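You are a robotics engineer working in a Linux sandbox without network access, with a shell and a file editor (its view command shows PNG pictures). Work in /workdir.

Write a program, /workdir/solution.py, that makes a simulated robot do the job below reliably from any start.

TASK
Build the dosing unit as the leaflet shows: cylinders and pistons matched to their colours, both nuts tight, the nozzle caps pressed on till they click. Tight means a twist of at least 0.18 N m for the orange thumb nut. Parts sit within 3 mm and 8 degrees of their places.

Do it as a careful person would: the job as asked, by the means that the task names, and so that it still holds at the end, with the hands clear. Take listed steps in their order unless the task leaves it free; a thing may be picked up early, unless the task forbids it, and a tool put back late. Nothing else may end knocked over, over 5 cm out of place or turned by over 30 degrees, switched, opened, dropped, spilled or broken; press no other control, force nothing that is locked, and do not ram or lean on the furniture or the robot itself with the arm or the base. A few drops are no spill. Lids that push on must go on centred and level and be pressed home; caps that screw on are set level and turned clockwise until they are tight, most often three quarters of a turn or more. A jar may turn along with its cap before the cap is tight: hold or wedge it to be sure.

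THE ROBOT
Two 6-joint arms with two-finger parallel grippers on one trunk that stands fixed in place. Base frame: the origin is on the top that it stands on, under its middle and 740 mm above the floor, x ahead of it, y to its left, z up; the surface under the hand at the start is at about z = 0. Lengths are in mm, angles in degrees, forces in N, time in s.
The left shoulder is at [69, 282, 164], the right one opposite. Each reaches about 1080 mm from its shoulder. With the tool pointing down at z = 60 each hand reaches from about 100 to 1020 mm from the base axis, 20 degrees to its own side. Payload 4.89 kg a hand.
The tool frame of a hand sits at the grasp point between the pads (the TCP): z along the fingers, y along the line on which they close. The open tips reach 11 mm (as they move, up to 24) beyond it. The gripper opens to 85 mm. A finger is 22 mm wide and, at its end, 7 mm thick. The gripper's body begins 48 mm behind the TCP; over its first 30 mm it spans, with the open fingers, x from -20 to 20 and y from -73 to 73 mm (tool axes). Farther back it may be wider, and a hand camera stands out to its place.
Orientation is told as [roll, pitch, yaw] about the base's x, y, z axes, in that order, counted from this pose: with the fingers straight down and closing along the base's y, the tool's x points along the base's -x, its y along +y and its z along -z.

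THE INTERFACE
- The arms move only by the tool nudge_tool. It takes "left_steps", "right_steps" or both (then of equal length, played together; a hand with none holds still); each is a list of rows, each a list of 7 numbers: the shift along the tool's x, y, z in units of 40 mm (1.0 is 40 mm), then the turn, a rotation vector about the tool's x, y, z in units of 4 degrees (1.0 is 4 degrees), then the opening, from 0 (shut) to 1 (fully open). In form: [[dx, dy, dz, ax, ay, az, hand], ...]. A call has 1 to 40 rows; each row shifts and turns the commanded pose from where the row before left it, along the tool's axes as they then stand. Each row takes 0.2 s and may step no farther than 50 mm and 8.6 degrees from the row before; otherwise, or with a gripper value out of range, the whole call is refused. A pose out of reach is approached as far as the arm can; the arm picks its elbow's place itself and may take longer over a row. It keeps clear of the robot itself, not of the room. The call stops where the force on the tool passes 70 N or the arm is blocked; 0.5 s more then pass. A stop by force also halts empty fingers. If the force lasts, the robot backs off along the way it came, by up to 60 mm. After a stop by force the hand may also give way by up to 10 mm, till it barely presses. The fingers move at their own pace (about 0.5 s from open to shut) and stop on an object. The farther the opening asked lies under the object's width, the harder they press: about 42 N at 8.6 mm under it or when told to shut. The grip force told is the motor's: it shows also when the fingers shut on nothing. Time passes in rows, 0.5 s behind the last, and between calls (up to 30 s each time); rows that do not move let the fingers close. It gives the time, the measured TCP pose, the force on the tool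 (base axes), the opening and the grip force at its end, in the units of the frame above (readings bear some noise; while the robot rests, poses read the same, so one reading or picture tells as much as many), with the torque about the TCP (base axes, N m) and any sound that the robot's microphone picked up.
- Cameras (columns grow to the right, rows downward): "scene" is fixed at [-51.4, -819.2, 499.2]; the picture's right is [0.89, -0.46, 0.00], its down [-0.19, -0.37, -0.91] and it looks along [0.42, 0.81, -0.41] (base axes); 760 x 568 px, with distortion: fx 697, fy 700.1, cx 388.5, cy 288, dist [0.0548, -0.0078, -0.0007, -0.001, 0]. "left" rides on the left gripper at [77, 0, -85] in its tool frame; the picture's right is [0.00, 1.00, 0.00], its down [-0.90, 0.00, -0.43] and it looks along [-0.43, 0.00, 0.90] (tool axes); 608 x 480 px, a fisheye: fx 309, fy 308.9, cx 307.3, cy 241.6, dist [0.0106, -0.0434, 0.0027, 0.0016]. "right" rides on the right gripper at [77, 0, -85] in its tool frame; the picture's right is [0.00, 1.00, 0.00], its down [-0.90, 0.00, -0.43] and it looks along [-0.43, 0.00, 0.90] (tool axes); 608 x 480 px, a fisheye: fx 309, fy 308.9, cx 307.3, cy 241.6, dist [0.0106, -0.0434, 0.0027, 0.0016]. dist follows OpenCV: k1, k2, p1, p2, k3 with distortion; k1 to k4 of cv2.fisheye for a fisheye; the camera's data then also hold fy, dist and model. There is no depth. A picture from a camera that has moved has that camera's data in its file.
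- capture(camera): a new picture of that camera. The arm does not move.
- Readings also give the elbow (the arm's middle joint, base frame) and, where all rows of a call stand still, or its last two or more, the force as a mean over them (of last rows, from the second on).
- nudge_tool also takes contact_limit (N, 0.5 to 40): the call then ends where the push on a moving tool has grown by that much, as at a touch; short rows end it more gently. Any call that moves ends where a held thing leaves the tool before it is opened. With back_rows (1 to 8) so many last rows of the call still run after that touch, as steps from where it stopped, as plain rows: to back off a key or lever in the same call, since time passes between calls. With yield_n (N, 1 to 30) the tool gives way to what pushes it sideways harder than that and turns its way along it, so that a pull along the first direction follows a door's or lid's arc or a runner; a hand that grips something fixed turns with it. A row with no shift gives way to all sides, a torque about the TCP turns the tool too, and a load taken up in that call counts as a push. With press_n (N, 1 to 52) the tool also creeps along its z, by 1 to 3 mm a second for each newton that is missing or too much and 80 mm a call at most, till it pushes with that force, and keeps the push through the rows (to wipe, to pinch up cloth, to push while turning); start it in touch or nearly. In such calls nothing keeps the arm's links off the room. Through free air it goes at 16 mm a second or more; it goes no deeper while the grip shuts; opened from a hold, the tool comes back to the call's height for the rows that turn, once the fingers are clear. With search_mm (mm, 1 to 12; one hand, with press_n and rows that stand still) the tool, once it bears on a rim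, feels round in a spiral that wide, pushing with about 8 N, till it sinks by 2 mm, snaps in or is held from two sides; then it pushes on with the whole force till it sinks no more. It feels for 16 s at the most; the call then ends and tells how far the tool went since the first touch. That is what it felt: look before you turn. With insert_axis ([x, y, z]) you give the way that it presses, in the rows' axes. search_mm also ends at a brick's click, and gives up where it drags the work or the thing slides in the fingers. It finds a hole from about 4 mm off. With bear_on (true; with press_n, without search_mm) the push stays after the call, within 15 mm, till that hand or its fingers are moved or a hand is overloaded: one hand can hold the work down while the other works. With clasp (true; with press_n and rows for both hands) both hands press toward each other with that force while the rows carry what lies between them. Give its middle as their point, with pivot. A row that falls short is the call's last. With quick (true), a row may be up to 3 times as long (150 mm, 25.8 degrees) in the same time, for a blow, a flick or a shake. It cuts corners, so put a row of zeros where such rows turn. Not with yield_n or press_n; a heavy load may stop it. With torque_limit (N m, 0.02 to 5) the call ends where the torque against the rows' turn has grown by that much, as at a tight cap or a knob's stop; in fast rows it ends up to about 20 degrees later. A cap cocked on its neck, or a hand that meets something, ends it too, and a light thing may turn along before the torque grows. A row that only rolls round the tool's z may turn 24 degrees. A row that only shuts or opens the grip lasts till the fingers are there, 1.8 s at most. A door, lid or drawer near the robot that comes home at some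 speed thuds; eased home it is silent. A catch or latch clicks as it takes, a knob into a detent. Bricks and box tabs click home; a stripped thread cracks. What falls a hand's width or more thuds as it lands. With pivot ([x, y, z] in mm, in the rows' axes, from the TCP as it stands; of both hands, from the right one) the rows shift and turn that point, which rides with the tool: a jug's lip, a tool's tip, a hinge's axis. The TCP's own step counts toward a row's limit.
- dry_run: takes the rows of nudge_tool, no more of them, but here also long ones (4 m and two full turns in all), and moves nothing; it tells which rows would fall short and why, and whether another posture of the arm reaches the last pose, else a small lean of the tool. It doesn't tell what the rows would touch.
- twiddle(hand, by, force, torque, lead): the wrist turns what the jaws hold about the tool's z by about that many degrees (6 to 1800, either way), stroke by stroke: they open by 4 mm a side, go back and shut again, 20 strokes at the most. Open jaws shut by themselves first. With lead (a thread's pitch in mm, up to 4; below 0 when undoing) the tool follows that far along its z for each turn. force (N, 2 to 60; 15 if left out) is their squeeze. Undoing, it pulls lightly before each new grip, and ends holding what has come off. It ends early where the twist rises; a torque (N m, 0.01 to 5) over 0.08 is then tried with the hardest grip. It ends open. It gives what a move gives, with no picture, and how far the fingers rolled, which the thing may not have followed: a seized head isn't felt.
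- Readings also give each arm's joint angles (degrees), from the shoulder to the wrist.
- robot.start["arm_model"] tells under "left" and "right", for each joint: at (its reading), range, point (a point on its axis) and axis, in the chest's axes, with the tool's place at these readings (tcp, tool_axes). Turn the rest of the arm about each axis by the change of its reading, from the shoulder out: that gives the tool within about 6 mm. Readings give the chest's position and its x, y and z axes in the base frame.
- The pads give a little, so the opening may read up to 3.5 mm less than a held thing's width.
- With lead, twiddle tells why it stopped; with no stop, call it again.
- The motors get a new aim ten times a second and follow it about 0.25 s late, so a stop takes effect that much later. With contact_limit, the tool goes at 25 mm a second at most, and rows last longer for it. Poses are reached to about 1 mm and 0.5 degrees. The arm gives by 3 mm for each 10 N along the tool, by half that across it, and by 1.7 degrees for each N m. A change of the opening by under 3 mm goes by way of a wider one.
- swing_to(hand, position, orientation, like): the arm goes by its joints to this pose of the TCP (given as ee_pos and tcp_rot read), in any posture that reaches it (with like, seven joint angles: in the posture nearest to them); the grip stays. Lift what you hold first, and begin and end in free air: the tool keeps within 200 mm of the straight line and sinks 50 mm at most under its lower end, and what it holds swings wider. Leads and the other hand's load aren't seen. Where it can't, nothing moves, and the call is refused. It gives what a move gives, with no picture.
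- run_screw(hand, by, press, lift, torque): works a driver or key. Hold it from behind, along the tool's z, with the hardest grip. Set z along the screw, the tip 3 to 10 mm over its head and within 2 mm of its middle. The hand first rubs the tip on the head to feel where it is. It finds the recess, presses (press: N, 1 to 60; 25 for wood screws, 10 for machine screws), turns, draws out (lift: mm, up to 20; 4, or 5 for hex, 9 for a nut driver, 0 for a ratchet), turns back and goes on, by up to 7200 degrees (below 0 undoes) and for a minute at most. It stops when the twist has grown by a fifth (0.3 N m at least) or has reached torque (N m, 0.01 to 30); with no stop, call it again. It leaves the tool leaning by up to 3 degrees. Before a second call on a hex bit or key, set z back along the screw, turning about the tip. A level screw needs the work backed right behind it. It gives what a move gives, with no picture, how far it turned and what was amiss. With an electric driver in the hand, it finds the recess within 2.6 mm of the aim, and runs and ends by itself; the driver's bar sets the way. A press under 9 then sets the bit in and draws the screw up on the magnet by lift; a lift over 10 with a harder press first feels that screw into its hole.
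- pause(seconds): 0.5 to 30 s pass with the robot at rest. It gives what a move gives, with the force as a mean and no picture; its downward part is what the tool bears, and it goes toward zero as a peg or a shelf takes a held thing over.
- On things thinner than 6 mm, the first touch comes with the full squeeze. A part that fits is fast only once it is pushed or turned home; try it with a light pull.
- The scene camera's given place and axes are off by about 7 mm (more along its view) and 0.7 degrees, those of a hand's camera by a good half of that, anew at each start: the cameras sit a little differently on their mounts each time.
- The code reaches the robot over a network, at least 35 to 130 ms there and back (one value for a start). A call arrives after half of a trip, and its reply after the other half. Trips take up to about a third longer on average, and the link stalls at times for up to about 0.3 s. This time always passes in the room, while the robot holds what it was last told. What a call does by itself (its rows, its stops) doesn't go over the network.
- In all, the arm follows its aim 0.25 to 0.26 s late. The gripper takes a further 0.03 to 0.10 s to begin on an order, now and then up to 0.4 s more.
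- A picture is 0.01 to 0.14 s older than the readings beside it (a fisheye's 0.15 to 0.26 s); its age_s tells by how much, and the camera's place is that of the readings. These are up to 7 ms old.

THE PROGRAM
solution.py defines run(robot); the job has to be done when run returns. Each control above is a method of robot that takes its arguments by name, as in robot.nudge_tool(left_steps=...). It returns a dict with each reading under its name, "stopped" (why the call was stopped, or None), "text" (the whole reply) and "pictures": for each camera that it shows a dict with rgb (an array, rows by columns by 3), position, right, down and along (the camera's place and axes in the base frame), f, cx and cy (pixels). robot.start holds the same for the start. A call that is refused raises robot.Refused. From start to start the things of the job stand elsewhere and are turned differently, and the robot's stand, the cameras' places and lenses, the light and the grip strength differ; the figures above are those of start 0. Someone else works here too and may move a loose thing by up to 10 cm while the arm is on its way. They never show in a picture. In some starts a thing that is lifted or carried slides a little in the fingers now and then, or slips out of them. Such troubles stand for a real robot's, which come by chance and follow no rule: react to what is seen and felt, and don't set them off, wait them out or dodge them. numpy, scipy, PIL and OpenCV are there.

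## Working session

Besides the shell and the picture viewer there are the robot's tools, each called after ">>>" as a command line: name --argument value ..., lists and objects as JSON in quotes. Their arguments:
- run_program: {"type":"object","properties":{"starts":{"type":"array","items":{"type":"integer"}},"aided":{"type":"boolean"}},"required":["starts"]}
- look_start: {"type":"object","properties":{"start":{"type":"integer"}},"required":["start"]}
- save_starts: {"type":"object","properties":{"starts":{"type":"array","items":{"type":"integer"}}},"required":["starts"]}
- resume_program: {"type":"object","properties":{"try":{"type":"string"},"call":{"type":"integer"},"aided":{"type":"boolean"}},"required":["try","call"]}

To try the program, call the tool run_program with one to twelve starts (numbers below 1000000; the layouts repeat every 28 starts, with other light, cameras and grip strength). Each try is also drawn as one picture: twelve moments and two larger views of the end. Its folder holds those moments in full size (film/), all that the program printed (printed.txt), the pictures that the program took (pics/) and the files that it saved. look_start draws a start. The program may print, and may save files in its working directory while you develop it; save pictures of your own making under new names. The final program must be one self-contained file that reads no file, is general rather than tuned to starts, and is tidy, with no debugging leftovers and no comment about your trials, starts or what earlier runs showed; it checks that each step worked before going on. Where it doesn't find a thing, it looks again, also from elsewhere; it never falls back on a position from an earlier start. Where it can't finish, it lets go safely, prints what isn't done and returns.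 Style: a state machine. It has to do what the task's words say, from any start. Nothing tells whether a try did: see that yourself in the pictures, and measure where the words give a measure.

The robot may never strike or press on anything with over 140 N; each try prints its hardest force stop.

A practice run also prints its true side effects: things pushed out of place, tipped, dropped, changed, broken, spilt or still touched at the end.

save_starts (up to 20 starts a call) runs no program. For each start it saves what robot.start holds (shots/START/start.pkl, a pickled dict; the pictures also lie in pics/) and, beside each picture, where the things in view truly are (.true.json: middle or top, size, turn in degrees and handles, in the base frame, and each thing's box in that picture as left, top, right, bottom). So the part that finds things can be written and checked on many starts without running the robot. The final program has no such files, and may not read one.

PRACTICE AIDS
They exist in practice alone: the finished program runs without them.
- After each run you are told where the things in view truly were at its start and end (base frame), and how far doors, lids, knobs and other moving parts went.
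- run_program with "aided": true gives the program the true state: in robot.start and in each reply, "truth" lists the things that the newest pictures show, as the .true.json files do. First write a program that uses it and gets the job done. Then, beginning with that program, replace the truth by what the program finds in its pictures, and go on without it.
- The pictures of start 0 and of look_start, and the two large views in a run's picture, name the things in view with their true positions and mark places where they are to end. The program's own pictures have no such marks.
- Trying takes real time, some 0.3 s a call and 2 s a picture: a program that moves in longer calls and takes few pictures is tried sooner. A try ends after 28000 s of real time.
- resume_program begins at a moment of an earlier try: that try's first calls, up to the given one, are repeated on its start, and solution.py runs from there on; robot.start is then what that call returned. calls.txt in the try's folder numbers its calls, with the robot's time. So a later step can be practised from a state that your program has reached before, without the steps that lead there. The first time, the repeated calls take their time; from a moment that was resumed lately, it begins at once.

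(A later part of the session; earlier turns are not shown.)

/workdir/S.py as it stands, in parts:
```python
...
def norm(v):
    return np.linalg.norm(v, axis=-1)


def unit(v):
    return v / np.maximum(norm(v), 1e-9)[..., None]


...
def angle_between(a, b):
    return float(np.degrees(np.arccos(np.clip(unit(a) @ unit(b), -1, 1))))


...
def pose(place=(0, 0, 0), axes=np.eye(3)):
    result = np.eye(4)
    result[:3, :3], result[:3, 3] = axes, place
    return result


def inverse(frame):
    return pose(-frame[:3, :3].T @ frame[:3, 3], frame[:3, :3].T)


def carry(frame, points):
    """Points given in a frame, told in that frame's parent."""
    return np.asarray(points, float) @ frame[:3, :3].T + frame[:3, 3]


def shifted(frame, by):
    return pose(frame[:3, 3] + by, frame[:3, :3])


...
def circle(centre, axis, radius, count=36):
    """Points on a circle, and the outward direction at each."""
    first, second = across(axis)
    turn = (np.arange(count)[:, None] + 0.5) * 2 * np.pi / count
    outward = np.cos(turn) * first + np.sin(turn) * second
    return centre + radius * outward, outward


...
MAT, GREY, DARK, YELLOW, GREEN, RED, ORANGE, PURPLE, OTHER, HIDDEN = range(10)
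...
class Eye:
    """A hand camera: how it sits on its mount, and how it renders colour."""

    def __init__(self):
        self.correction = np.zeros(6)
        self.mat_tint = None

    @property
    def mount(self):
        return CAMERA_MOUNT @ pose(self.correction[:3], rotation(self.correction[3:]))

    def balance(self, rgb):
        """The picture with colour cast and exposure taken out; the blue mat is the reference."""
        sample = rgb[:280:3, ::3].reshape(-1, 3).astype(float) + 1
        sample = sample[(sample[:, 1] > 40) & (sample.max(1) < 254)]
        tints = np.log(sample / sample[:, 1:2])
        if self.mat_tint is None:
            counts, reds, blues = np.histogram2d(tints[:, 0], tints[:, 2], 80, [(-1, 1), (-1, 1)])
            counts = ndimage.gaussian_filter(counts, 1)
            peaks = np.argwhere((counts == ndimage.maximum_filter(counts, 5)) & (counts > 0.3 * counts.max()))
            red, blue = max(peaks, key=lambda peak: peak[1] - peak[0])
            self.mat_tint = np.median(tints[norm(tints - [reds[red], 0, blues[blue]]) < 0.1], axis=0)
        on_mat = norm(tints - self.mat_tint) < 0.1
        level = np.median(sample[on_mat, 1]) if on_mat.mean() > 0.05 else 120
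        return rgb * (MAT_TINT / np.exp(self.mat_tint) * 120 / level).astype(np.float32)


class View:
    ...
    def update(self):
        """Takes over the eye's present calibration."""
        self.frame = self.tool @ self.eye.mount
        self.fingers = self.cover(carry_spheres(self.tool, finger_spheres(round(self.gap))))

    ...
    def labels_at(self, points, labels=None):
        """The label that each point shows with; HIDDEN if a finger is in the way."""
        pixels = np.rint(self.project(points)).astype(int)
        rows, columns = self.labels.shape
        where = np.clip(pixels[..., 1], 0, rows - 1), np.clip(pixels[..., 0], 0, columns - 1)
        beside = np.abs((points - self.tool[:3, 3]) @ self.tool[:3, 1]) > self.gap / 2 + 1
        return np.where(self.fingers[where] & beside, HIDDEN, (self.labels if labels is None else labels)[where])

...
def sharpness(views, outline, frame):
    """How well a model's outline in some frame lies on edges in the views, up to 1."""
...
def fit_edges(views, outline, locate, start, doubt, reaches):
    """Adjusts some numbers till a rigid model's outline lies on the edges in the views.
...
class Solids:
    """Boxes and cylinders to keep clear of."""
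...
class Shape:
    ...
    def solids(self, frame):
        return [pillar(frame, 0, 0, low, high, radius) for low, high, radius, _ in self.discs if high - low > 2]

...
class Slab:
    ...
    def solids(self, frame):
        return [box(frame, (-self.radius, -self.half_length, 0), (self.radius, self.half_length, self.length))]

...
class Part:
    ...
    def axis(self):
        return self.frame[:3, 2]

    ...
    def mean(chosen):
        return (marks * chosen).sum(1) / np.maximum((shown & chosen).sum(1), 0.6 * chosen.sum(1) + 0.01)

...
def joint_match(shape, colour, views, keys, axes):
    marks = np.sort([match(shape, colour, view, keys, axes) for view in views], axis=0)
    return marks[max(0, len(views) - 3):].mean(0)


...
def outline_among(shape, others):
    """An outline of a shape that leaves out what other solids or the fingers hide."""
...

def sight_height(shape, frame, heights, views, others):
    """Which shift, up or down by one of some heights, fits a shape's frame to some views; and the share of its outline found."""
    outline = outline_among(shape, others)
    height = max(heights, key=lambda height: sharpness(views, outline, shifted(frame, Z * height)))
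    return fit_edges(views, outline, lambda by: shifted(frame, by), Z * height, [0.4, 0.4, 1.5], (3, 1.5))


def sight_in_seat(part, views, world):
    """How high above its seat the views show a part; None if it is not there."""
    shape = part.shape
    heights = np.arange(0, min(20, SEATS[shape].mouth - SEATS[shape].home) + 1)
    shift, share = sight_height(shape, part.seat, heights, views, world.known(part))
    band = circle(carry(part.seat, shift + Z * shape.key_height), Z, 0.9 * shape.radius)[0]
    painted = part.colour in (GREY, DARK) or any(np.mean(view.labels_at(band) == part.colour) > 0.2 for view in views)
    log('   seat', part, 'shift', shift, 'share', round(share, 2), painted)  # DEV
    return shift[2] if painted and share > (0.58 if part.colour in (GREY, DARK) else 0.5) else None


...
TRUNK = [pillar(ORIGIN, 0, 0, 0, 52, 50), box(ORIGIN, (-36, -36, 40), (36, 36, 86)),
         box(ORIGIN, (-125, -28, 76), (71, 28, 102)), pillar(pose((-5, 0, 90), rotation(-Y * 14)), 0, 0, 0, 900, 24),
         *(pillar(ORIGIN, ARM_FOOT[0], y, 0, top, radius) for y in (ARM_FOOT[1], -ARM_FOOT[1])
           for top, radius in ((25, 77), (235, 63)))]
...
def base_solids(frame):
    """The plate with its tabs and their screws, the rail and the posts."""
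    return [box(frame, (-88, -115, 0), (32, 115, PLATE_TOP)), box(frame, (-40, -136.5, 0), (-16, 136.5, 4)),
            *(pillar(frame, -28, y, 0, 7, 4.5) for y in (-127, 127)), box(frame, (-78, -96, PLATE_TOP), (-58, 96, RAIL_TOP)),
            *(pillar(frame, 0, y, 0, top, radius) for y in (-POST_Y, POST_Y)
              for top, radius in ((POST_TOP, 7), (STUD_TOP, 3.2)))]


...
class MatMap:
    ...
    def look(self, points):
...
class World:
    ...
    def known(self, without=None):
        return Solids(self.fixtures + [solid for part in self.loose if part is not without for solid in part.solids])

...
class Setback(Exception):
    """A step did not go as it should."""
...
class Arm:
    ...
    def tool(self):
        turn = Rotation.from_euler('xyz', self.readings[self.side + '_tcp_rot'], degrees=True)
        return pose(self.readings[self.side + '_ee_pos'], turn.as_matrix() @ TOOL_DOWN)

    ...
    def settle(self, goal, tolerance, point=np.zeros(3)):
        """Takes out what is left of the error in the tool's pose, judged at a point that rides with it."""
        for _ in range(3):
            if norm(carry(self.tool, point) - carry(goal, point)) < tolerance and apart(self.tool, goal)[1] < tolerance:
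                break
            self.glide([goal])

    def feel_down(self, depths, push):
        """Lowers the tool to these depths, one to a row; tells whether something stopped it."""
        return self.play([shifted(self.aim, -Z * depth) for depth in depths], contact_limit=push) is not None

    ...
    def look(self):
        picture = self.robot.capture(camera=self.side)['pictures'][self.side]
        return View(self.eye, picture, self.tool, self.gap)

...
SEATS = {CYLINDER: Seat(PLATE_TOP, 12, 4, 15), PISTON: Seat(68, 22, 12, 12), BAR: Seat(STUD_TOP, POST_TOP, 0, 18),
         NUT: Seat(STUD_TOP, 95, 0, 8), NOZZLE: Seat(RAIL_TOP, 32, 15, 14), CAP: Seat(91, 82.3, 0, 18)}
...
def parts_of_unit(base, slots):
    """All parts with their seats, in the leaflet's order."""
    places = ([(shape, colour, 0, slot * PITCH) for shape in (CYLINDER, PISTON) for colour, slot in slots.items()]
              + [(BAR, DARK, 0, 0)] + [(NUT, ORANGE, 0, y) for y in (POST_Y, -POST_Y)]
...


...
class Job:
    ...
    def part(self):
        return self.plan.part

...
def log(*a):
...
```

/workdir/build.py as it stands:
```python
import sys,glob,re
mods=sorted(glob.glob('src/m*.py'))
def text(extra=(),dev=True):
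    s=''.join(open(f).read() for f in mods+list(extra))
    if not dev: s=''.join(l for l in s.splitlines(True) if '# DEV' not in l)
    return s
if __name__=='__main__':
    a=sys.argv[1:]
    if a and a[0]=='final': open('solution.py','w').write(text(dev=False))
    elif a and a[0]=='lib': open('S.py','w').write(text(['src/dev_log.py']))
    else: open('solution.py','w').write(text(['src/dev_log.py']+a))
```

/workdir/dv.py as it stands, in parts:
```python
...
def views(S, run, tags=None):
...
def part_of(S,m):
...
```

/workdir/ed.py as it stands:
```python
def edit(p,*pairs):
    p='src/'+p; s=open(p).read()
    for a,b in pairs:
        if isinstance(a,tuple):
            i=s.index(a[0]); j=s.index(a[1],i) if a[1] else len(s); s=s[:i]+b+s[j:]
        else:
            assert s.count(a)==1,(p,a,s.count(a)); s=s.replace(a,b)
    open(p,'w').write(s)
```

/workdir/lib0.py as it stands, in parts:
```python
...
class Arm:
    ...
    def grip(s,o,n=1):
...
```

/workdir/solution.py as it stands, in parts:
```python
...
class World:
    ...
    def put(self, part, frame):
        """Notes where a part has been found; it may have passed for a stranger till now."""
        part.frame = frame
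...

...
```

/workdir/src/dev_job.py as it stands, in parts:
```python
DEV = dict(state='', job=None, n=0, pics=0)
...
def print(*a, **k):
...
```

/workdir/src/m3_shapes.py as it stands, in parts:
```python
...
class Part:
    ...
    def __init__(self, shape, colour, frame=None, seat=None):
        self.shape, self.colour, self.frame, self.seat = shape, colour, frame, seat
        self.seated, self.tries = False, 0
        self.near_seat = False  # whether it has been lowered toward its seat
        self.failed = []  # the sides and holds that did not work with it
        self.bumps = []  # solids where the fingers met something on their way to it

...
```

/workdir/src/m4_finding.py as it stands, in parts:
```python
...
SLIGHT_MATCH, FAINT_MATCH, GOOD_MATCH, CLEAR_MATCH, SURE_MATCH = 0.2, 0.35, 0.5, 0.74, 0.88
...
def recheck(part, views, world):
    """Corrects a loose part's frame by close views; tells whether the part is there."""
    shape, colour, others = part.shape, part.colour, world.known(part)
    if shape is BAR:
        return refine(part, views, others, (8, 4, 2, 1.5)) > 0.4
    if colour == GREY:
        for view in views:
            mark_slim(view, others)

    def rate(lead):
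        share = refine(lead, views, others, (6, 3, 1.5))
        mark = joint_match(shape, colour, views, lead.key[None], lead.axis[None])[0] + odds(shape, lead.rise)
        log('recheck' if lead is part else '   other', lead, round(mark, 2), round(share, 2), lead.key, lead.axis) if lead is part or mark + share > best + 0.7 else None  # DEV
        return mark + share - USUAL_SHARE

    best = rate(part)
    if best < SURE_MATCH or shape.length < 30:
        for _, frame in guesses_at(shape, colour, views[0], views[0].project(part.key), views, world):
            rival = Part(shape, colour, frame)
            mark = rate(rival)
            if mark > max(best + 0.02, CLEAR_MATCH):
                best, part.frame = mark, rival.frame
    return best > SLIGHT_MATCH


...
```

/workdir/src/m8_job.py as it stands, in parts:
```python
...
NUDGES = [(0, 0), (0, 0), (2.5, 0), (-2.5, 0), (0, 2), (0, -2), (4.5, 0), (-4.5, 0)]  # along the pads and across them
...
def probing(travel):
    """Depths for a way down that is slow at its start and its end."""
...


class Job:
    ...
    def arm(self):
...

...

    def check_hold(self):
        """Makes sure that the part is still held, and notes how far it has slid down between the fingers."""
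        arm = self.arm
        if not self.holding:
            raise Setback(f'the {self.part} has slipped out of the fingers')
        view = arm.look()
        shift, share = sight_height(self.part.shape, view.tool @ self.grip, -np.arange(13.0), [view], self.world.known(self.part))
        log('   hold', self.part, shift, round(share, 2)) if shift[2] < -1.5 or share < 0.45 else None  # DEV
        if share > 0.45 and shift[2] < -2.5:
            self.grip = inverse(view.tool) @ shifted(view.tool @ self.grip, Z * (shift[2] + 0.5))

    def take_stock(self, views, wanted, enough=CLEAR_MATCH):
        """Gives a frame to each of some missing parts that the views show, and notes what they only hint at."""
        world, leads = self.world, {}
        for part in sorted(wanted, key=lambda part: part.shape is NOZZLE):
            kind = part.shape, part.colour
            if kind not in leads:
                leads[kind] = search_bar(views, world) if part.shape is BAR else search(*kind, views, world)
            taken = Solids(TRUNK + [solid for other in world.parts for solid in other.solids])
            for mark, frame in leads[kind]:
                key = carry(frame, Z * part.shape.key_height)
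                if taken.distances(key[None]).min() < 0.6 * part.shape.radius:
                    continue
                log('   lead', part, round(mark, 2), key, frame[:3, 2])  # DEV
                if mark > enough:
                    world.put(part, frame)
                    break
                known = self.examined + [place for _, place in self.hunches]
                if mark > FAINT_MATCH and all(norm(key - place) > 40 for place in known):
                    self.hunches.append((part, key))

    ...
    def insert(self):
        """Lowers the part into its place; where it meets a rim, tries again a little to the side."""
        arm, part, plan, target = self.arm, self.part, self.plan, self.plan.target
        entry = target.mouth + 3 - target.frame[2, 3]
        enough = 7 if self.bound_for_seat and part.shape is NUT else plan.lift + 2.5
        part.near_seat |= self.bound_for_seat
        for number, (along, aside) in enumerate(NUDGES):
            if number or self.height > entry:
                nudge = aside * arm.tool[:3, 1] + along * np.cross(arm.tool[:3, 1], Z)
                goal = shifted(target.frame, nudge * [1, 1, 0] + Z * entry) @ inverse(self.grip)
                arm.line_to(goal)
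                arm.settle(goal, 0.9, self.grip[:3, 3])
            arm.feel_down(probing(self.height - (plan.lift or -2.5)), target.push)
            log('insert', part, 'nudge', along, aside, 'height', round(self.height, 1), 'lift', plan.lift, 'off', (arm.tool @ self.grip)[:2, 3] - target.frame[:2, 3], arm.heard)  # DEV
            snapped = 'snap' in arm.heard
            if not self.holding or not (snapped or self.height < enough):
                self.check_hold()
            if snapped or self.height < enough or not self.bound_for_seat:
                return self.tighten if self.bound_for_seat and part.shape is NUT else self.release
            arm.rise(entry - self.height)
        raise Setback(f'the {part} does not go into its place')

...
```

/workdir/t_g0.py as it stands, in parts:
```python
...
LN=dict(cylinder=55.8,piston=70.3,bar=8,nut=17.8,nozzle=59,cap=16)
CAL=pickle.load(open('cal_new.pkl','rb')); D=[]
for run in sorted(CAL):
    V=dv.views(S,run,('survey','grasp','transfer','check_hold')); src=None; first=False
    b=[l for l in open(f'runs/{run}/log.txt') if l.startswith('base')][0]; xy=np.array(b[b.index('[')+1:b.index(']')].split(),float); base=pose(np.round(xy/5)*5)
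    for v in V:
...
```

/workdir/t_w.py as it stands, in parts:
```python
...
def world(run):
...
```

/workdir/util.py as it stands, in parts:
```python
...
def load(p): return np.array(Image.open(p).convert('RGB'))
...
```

```bash
cd /workdir && python3 - <<'E'
from ed import edit
edit('m4_finding.py',
 (("def sight_height(","    band = circle("),
'''def sight_shift(shape, frame, shifts, views, others):
    """About which of some shifts fits a shape's frame to some views; and the share of its outline that is then found."""
    outline = outline_among(shape, others)
    shift = max(shifts, key=lambda shift: sharpness(views, outline, shifted(frame, shift)) - 0.003 * norm(shift))
    return fit_edges(views, outline, lambda by: shifted(frame, by), shift, [0.4, 0.4, 1.5], (3, 1.5))


def sight_slide(shape, frame, ways, view, others):
    """How a held shape has slid along one of some ways; None if it has not. Its distance from the camera counts little."""
    slide, share = sight_shift(shape, frame, [way * length for way in ways for length in range(-8, 23)], [view], others)
    ray = unit(view.tool[:3, 3] + 15 * view.tool[:3, 2] - view.origin)
    log('   hold', shape.name, slide, round(share, 2), round(norm(slide - 0.8 * (slide @ ray) * ray), 1)) if norm(slide - 0.8 * (slide @ ray) * ray) > 1.5 or share < 0.5 else None  # DEV
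    return slide if share > 0.5 and norm(slide - 0.8 * (slide @ ray) * ray) > 1.8 else None


def sight_in_seat(part, views, world):
    """How high above its seat the views show a part; None if it is not there."""
    shape = part.shape
    heights = np.arange(0, min(20, SEATS[shape].mouth - SEATS[shape].home) + 1)
    shift, share = sight_shift(shape, part.seat, heights[:, None] * Z, views, world.known(part))
'''))
E
python3 build.py lib; cat > t_g1.py <<'E'
import S,dv,sys,pickle,time,collections
from S import *
D=pickle.load(open('/tmp/holds.pkl','rb')); rnd=np.random.default_rng(1); L0=[]; S.log=lambda *a:L0.append(a); C=collections.Counter()
for i,d in enumerate(D):
    v=d['view']; v.image=v.image.astype(np.float32); sh=getattr(S,dv.SH[d['sh']]); others=Solids(d['solids'])
    down=v.tool[:3,:3]@(-d['src'][2,:3]); err=v.tool[:3,:3]@d['err']; ways=unit(np.linspace(down,-Z,1+int(angle_between(down,-Z)/18)))
    for L in (0, rnd.choice([-5,4,7,10,15]))[:1+(d['sh']=='nozzle' or i%3==0)]:
        w=unit(down+(rnd.random()<.3)*rnd.random()*(-Z-down)); F=shifted(v.tool@d['grip'],-L*w); L0.clear()
        s=sight_slide(sh,F,ways,v,others); true=err+L*w
        k='still' if norm(true)<2.4 else 'slid' if norm(true)>3.5 else 'mid'
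        bad=(k=='still' and s is not None) or (k=='slid' and (s is None or (len(ways)==1 and norm(s-true)>2.5)))
        C[d['sh'],len(ways)>1,k,bad]+=1
        if bad: print(d['run'],d['call'],d['sh'],len(ways),'true',true.round(1),L0[0][2:] if L0 else '')
for k in sorted(C): print(k,C[k])
E
time python3 t_g1.py
```

```text
2802 265 nozzle 5 true [ 3.5  2.2 -0.1] 
2804 214 nozzle 6 true [-0.3  0.1  0.6] (array([ 6.91,  4.03, -0.05]), 0.72, np.float64(2.4))
2806 59 cylinder 1 true [ 0.5 -1.1 -4.6] (array([ 0.56, -0.51, -3.45]), 0.75, np.float64(1.6))
2806 555 cap 6 true [-0.1 -0.6 -0.6] (array([ 3.46, -1.98, -5.89]), 0.57, np.float64(2.3))
2806 707 cap 5 true [ 0.2  0.  -0.2] (array([  0.1 ,   0.26, -10.56]), 0.61, np.float64(3.5))
2808 251 nozzle 1 true [-0.5  0.3  1.6] (array([-0.13,  0.24,  7.76]), 0.52, np.float64(3.5))
2809 231 nozzle 1 true [-0.5  0.3  5.8] 
2811 320 nozzle 1 true [ -0.5   5.9 -12.2] (array([ -0.37,   4.34, -15.5 ]), 0.49, np.float64(7.4))
2811 338 nozzle 6 true [ 2.6 -3.2 -0.4] 
2814 227 nozzle 6 true [ 4.   1.6 -0.3] (array([5.22, 3.36, 0.24]), 0.79, np.float64(1.6))
2814 242 nozzle 5 true [ 3.7 -0.9  0.3] 
2814 275 cap 1 true [-0.1  0.1  0.4] (array([  0.08,  -0.2 , -15.21]), 0.65, np.float64(4.3))
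2815 381 cap 1 true [ 0.1 -0.2 -3.7] 
2816 214 nozzle 1 true [-0.2  0.9 -9.9] 
2818 261 nozzle 6 true [ 7.3 -1.5  4.4] (array([0.42, 0.04, 1.98]), 0.5, np.float64(1.8))
2820 59 cylinder 1 true [ -2.    1.4 -27.1] (array([-0.65,  0.53, -3.54]), 0.31, np.float64(2.8))
2820 118 cylinder 1 true [-0.4  0.8 -0. ] (array([-0.36,  1.4 , -1.55]), 0.71, np.float64(1.9))
2820 158 cylinder 1 true [-1.7  0.8 -0.4] (array([-1.05,  1.06, -1.53]), 0.72, np.float64(2.1))
2820 158 cylinder 1 true [-1.7  0.8  4.6] 
2820 272 nut 1 true [-0.2  2.1  5.7] (array([-0.21,  0.75,  3.75]), 0.59, np.float64(1.8))
2820 357 nozzle 6 true [0.1 0.3 0.4] (array([6.77, 1.99, 0.12]), 0.72, np.float64(2.1))
2820 395 nozzle 6 true [ 3.8 -0.  -0.3] 
2821 248 nozzle 6 true [-3.1  3.3  0.8] 
2821 324 cap 1 true [ 0.9 -0.3 -3.9] 
2824 211 nozzle 5 true [-1.7  4.4  0.2] 
2824 241 nozzle 6 true [-3.7  3.8  0.2] 
2824 259 nozzle 1 true [  0.6   0.4 -14.3] (array([ -0.16,   1.01, -16.82]), 0.75, np.float64(6.2))
2826 245 nozzle 6 true [-3.1  3.4 -0. ] 
('bar', False, 'mid', False) 1
('bar', False, 'slid', np.False_) 5
('bar', False, 'still', False) 22
('cap', False, 'slid', np.False_) 14
('cap', False, 'slid', True) 2
('cap', False, 'still', False) 47
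('cap', False, 'still', True) 1
('cap', True, 'slid', False) 2
('cap', True, 'still', False) 4
('cap', True, 'still', True) 2
('cylinder', False, 'slid', np.False_) 25
('cylinder', False, 'slid', True) 3
('cylinder', False, 'still', False) 68
('cylinder', False, 'still', True) 2
('nozzle', False, 'mid', False) 4
('nozzle', False, 'slid', np.False_) 23
('nozzle', False, 'slid', True) 4
('nozzle', False, 'still', False) 26
('nozzle', False, 'still', True) 1
('nozzle', True, 'mid', False) 7
('nozzle', True, 'slid', False) 45
('nozzle', True, 'slid', True) 10
('nozzle', True, 'still', False) 58
('nozzle', True, 'still', True) 2
('nut', False, 'mid', False) 1
('nut', False, 'slid', np.False_) 16
('nut', False, 'slid', True) 1
('nut', False, 'still', False) 45
('piston', False, 'mid', False) 1
('piston', False, 'slid', np.False_) 23
('piston', False, 'still', False) 69
real	1m52.443s
user	1m51.617s
sys	0m0.894s
```

```bash
cd /workdir && python3 - <<'E'
from ed import edit
edit('m4_finding.py',
 (("def sight_shift(","def sight_in_seat("),
'''def sight_shift(part, frame, shifts, views, others):
    """About which of some shifts fits a part's frame to some views; and the share of its outline that is then found."""
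    shape, outline = part.shape, outline_among(part.shape, others)
    marks = [sharpness(views, outline, shifted(frame, shift)) for shift in shifts] - 0.003 * norm(shifts)
    if part.painted:
        keys = carry(frame, Z * shape.key_height) + shifts
        marks += 0.5 * joint_match(shape, part.colour, views, keys, np.tile(frame[:3, 2], (len(keys), 1)))
    return fit_edges(views, outline, lambda by: shifted(frame, by), shifts[marks.argmax()], [0.4, 0.4, 1.5], (3, 1.5))


def sight_slide(part, frame, ways, view, others):
    """How a held part has slid along one of some ways; None if it has not. Its distance from the camera counts little."""
    slide, share = sight_shift(part, frame, np.concatenate([ways * length for length in range(-8, 23)]), [view], others)
    ray = unit(carry(view.tool, 15 * Z) - view.origin)
    log('   hold', part, slide, round(share, 2), round(norm(slide - 0.8 * (slide @ ray) * ray), 1)) if norm(slide - 0.8 * (slide @ ray) * ray) > 1.5 or share < 0.5 else None  # DEV
    return slide if share > 0.45 and norm(slide - 0.8 * (slide @ ray) * ray) > 1.8 else None


'''),
 ("sight_shift(shape, part.seat,","sight_shift(part, part.seat,"),
 ("    painted = part.colour in (GREY, DARK) or any(np.mean(view.labels_at(band) == part.colour) > 0.2 for view in views)\n","    painted = any(np.mean(view.labels_at(band) == part.colour) > 0.2 for view in views)\n"),
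 ("    return shift[2] if painted and share > (0.58 if part.colour in (GREY, DARK) else 0.5) else None","    return shift[2] if (painted and share > 0.5 if part.painted else share > 0.58) else None"))
edit('m3_shapes.py',("    @property\n    def axis(self):","    @property\n    def painted(self):\n        return self.colour not in (GREY, DARK)\n\n    @property\n    def axis(self):"))
E
python3 build.py lib; sed -i "s/d\['sh'\]\]); others/d['sh']]); P=dv.part_of(S,v.meta); others/; s/sight_slide(sh,/sight_slide(P,/; s/for i,d in enumerate(D):/for i,d in enumerate(D):\n    if d['sh']=='nozzle': continue/" t_g1.py
cat > t_g3.py <<'E'
import S,dv,sys,glob,pickle,os,json,types
from S import *
LN=dict(cylinder=55.8,piston=70.3,bar=8,nut=17.8,nozzle=59,cap=16)
CAL=pickle.load(open('cal_new.pkl','rb')); L0=[]; S.log=lambda *a:L0.append(a); n=0
for run in sorted(CAL):
    V=dv.views(S,run,('survey','release')); last=None
    b=[l for l in open(f'runs/{run}/log.txt') if l.startswith('base')][0]; xy=np.array(b[b.index('[')+1:b.index(']')].split(),float); base=pose(np.round(xy/5)*5)
    for v in V:
        m=v.meta
        if m['tag']=='survey' or m['gap']>80: continue
        v.eye.correction=CAL[run][v.side]; v.update()
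        parts=parts_of_unit(base,{YELLOW:-1,GREEN:0,RED:1}); sol=TRUNK+base_solids(base); p=dv.part_of(S,m); p.seat=parts[m['part']].seat
        if norm(p.seat[:3,3]-np.array(m['target'])[:3,3])>3: continue
        for i,(q,(f,s)) in enumerate(zip(parts,m['parts'])):
            if f is not None and i!=m['part']: sol+=q.shape.solids(np.array(f))
        sh=m['name'].split()[-1]; c=carry(p.seat,Z*LN[sh]/2); e=min([t['centre']-c for t in m['truth'] if sh in t['name']] or [Z*99],key=norm)
        L0.clear(); h=sight_in_seat(p,[v],types.SimpleNamespace(known=lambda part:Solids(sol))); n+=1
        if (h is not None and h<2.5)!=(norm(e)<2.5): print(run[-4:],m['call'],sh,'true',e.round(1),L0[0][3:])
print(n)
E
(python3 t_g1.py > /tmp/g1.txt &) ; python3 t_g3.py; sleep 20; cat /tmp/g1.txt
```

```text
2801 292 cap true [ 0.   0.  -0.3] (array([ 0.11, -0.26,  2.55]), 'share', 0.69, True)
2802 271 nozzle true [1.  0.  0.5] (array([ 0.2 ,  0.09, -0.27]), 'share', 0.57, True)
2815 333 nozzle true [0.  0.  0.5] (array([ 0.11,  0.01, -0.7 ]), 'share', 0.57, True)
2816 136 piston true [0.  1.  0.9] (array([-0.03,  0.85,  4.45]), 'share', 0.83, True)
2819 130 piston true [0.  0.  0.9] (array([ 0.18, -0.48,  5.03]), 'share', 0.73, True)
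2826 285 nozzle true [0.  0.  0.5] (array([ 0.01, -0.44, -0.7 ]), 'share', 0.49, True)
315
2815 381 cap 1 true [ 0.1 -0.2 -3.7] 
2820 59 cylinder 1 true [ -1.9   1.4 -24.1] (array([ -1.06,   0.6 , -18.82]), 0.41, np.float64(12.5))
2820 158 cylinder 1 true [-1.7  0.8 -0.4] (array([-1.05,  1.06, -1.53]), 0.72, np.float64(2.1))
2822 287 cap 1 true [ 0.7  0.4 -4.3] 
('bar', False, 'mid', False) 1
('bar', False, 'slid', np.False_) 5
('bar', False, 'still', False) 22
('cap', False, 'mid', False) 1
('cap', False, 'slid', np.False_) 13
('cap', False, 'slid', True) 2
('cap', False, 'still', False) 48
('cap', True, 'slid', False) 2
('cap', True, 'still', False) 6
('cylinder', False, 'slid', np.False_) 27
('cylinder', False, 'slid', True) 1
('cylinder', False, 'still', False) 69
('cylinder', False, 'still', True) 1
('nut', False, 'mid', False) 2
('nut', False, 'slid', np.False_) 16
('nut', False, 'still', False) 45
('piston', False, 'mid', False) 2
('piston', False, 'slid', np.False_) 22
('piston', False, 'still', False) 69
```

```bash
cd /workdir && python3 - <<'E'
from ed import edit
edit('m8_job.py',
 (("    def check_hold(self):","    def take_stock("),
'''    def check_hold(self):
        """Makes sure that the part is still held, and notes how far it has slid between the fingers.

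        One picture tells that well only if the part has hung the same way up since it was gripped.
        """
        if not self.holding:
            raise Setback(f'the {self.part} has slipped out of the fingers')
        view = self.arm.look()
        frame = view.tool @ self.grip
        first_down = -frame[:3, :3] @ self.source[2, :3]
        ways = unit(np.linspace(first_down, -Z, 1 + int(angle_between(first_down, -Z) / 18)))
        slide = sight_slide(self.part, frame, ways, view, self.world.known(self.part))
        if slide is not None:
            self.grip = inverse(view.tool) @ shifted(frame, slide)
            if len(ways) > 1 and self.bound_for_seat and len(self.part.failed) < 2:
                raise Setback(f'the {self.part} has shifted in the fingers')

'''),
 (("        for number, (along, aside) in enumerate(NUDGES):","            log('insert'"),
'''        above = self.height > entry
        if above and arm.feel_down(np.linspace(0, self.height - entry, 7)[1:], 4):
            if self.bound_for_seat:
                raise Setback(f'the {part} met something above its place')
            return self.release
        for number, (along, aside) in enumerate(NUDGES):
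            if number or above:
                nudge = aside * arm.tool[:3, 1] + along * np.cross(arm.tool[:3, 1], Z)
                arm.settle(shifted(target.frame, nudge * [1, 1, 0] + Z * entry) @ inverse(self.grip), 0.9, self.grip[:3, 3])
            arm.feel_down(probing(self.height - (plan.lift or -6)), target.push)
'''))
E
sed -n '/def insert/,/def tighten/p' src/m8_job.py; grep -h "insert.*nudge" runs/017*/log.txt | awk '{print $(NF-8),$(NF-7),$(NF-6),$(NF-5)}' | head -0; grep -h "^insert" runs/017*/log.txt | grep -v "nudge 0 0" | cut -c1-100
```

```text
    def insert(self):
        """Lowers the part into its place; where it meets a rim, tries again a little to the side."""
        arm, part, plan, target = self.arm, self.part, self.plan, self.plan.target
        entry = target.mouth + 3 - target.frame[2, 3]
        enough = 7 if self.bound_for_seat and part.shape is NUT else plan.lift + 2.5
        part.near_seat |= self.bound_for_seat
        above = self.height > entry
        if above and arm.feel_down(np.linspace(0, self.height - entry, 7)[1:], 4):
            if self.bound_for_seat:
                raise Setback(f'the {part} met something above its place')
            return self.release
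        for number, (along, aside) in enumerate(NUDGES):
            if number or above:
                nudge = aside * arm.tool[:3, 1] + along * np.cross(arm.tool[:3, 1], Z)
                arm.settle(shifted(target.frame, nudge * [1, 1, 0] + Z * entry) @ inverse(self.grip), 0.9, self.grip[:3, 3])
            arm.feel_down(probing(self.height - (plan.lift or -6)), target.push)
            log('insert', part, 'nudge', along, aside, 'height', round(self.height, 1), 'lift', plan.lift, 'off', (arm.tool @ self.grip)[:2, 3] - target.frame[:2, 3], arm.heard)  # DEV
            snapped = 'snap' in arm.heard
            if not self.holding or not (snapped or self.height < enough):
                self.check_hold()
            if snapped or self.height < enough or not self.bound_for_seat:
                return self.tighten if self.bound_for_seat and part.shape is NUT else self.release
            arm.rise(entry - self.height)
        raise Setback(f'the {part} does not go into its place')

    def tighten(self):
insert nozzle nudge 2.5 0 height 34.3 lift 15.0 off [ 2.46 -1.02] 
insert nozzle nudge -2.5 0 height 15.2 lift 15.0 off [-2.99  1.21] 
insert yellow cylinder nudge 2.5 0 height 13.6 lift 0.0 off [ 2.96 -2.89] 
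insert yellow cylinder nudge -2.5 0 height 14.4 lift 0.0 off [-1.65  1.3 ] 
insert yellow cylinder nudge 0 2 height 14.1 lift 0.0 off [1.36 0.2 ] 
insert yellow cylinder nudge 0 -2 height 14.4 lift 0.0 off [-0.95 -1.09] 
insert yellow cylinder nudge 4.5 0 height 12.6 lift 0.0 off [ 3.85 -3.49] 
insert yellow cylinder nudge -4.5 0 height 15.1 lift 0.0 off [-3.85  2.71] 
insert nut nudge 2.5 0 height 5.4 lift 0.0 off [ 0.13 -1.95] 
insert nut nudge 2.5 0 height 5.5 lift 0.0 off [-0.16 -2.02] 
```

```bash
cd /workdir && python3 - <<'E'
from ed import edit
edit('m8_job.py',("self.height - entry, 7)[1:], 4):","self.height - entry, 7)[1:], 5):"),
 ("                    world.put(part, frame)\n","                    world.put(part, frame)\n                    part.doubtful = mark < CLEAR_MATCH\n"))
edit('m3_shapes.py',("        self.near_seat = False ","        self.doubtful = False  # whether its frame rests on a weak match\n        self.near_seat = False "))
edit('m4_finding.py',("    return best > SLIGHT_MATCH\n","    return best > (FAINT_MATCH if part.doubtful else SLIGHT_MATCH)\n"))
E
python3 build.py lib; python3 build.py src/dev_job.py; python3 -c "import ast;ast.parse(open('solution.py').read())"
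```

```text
(no output)
```

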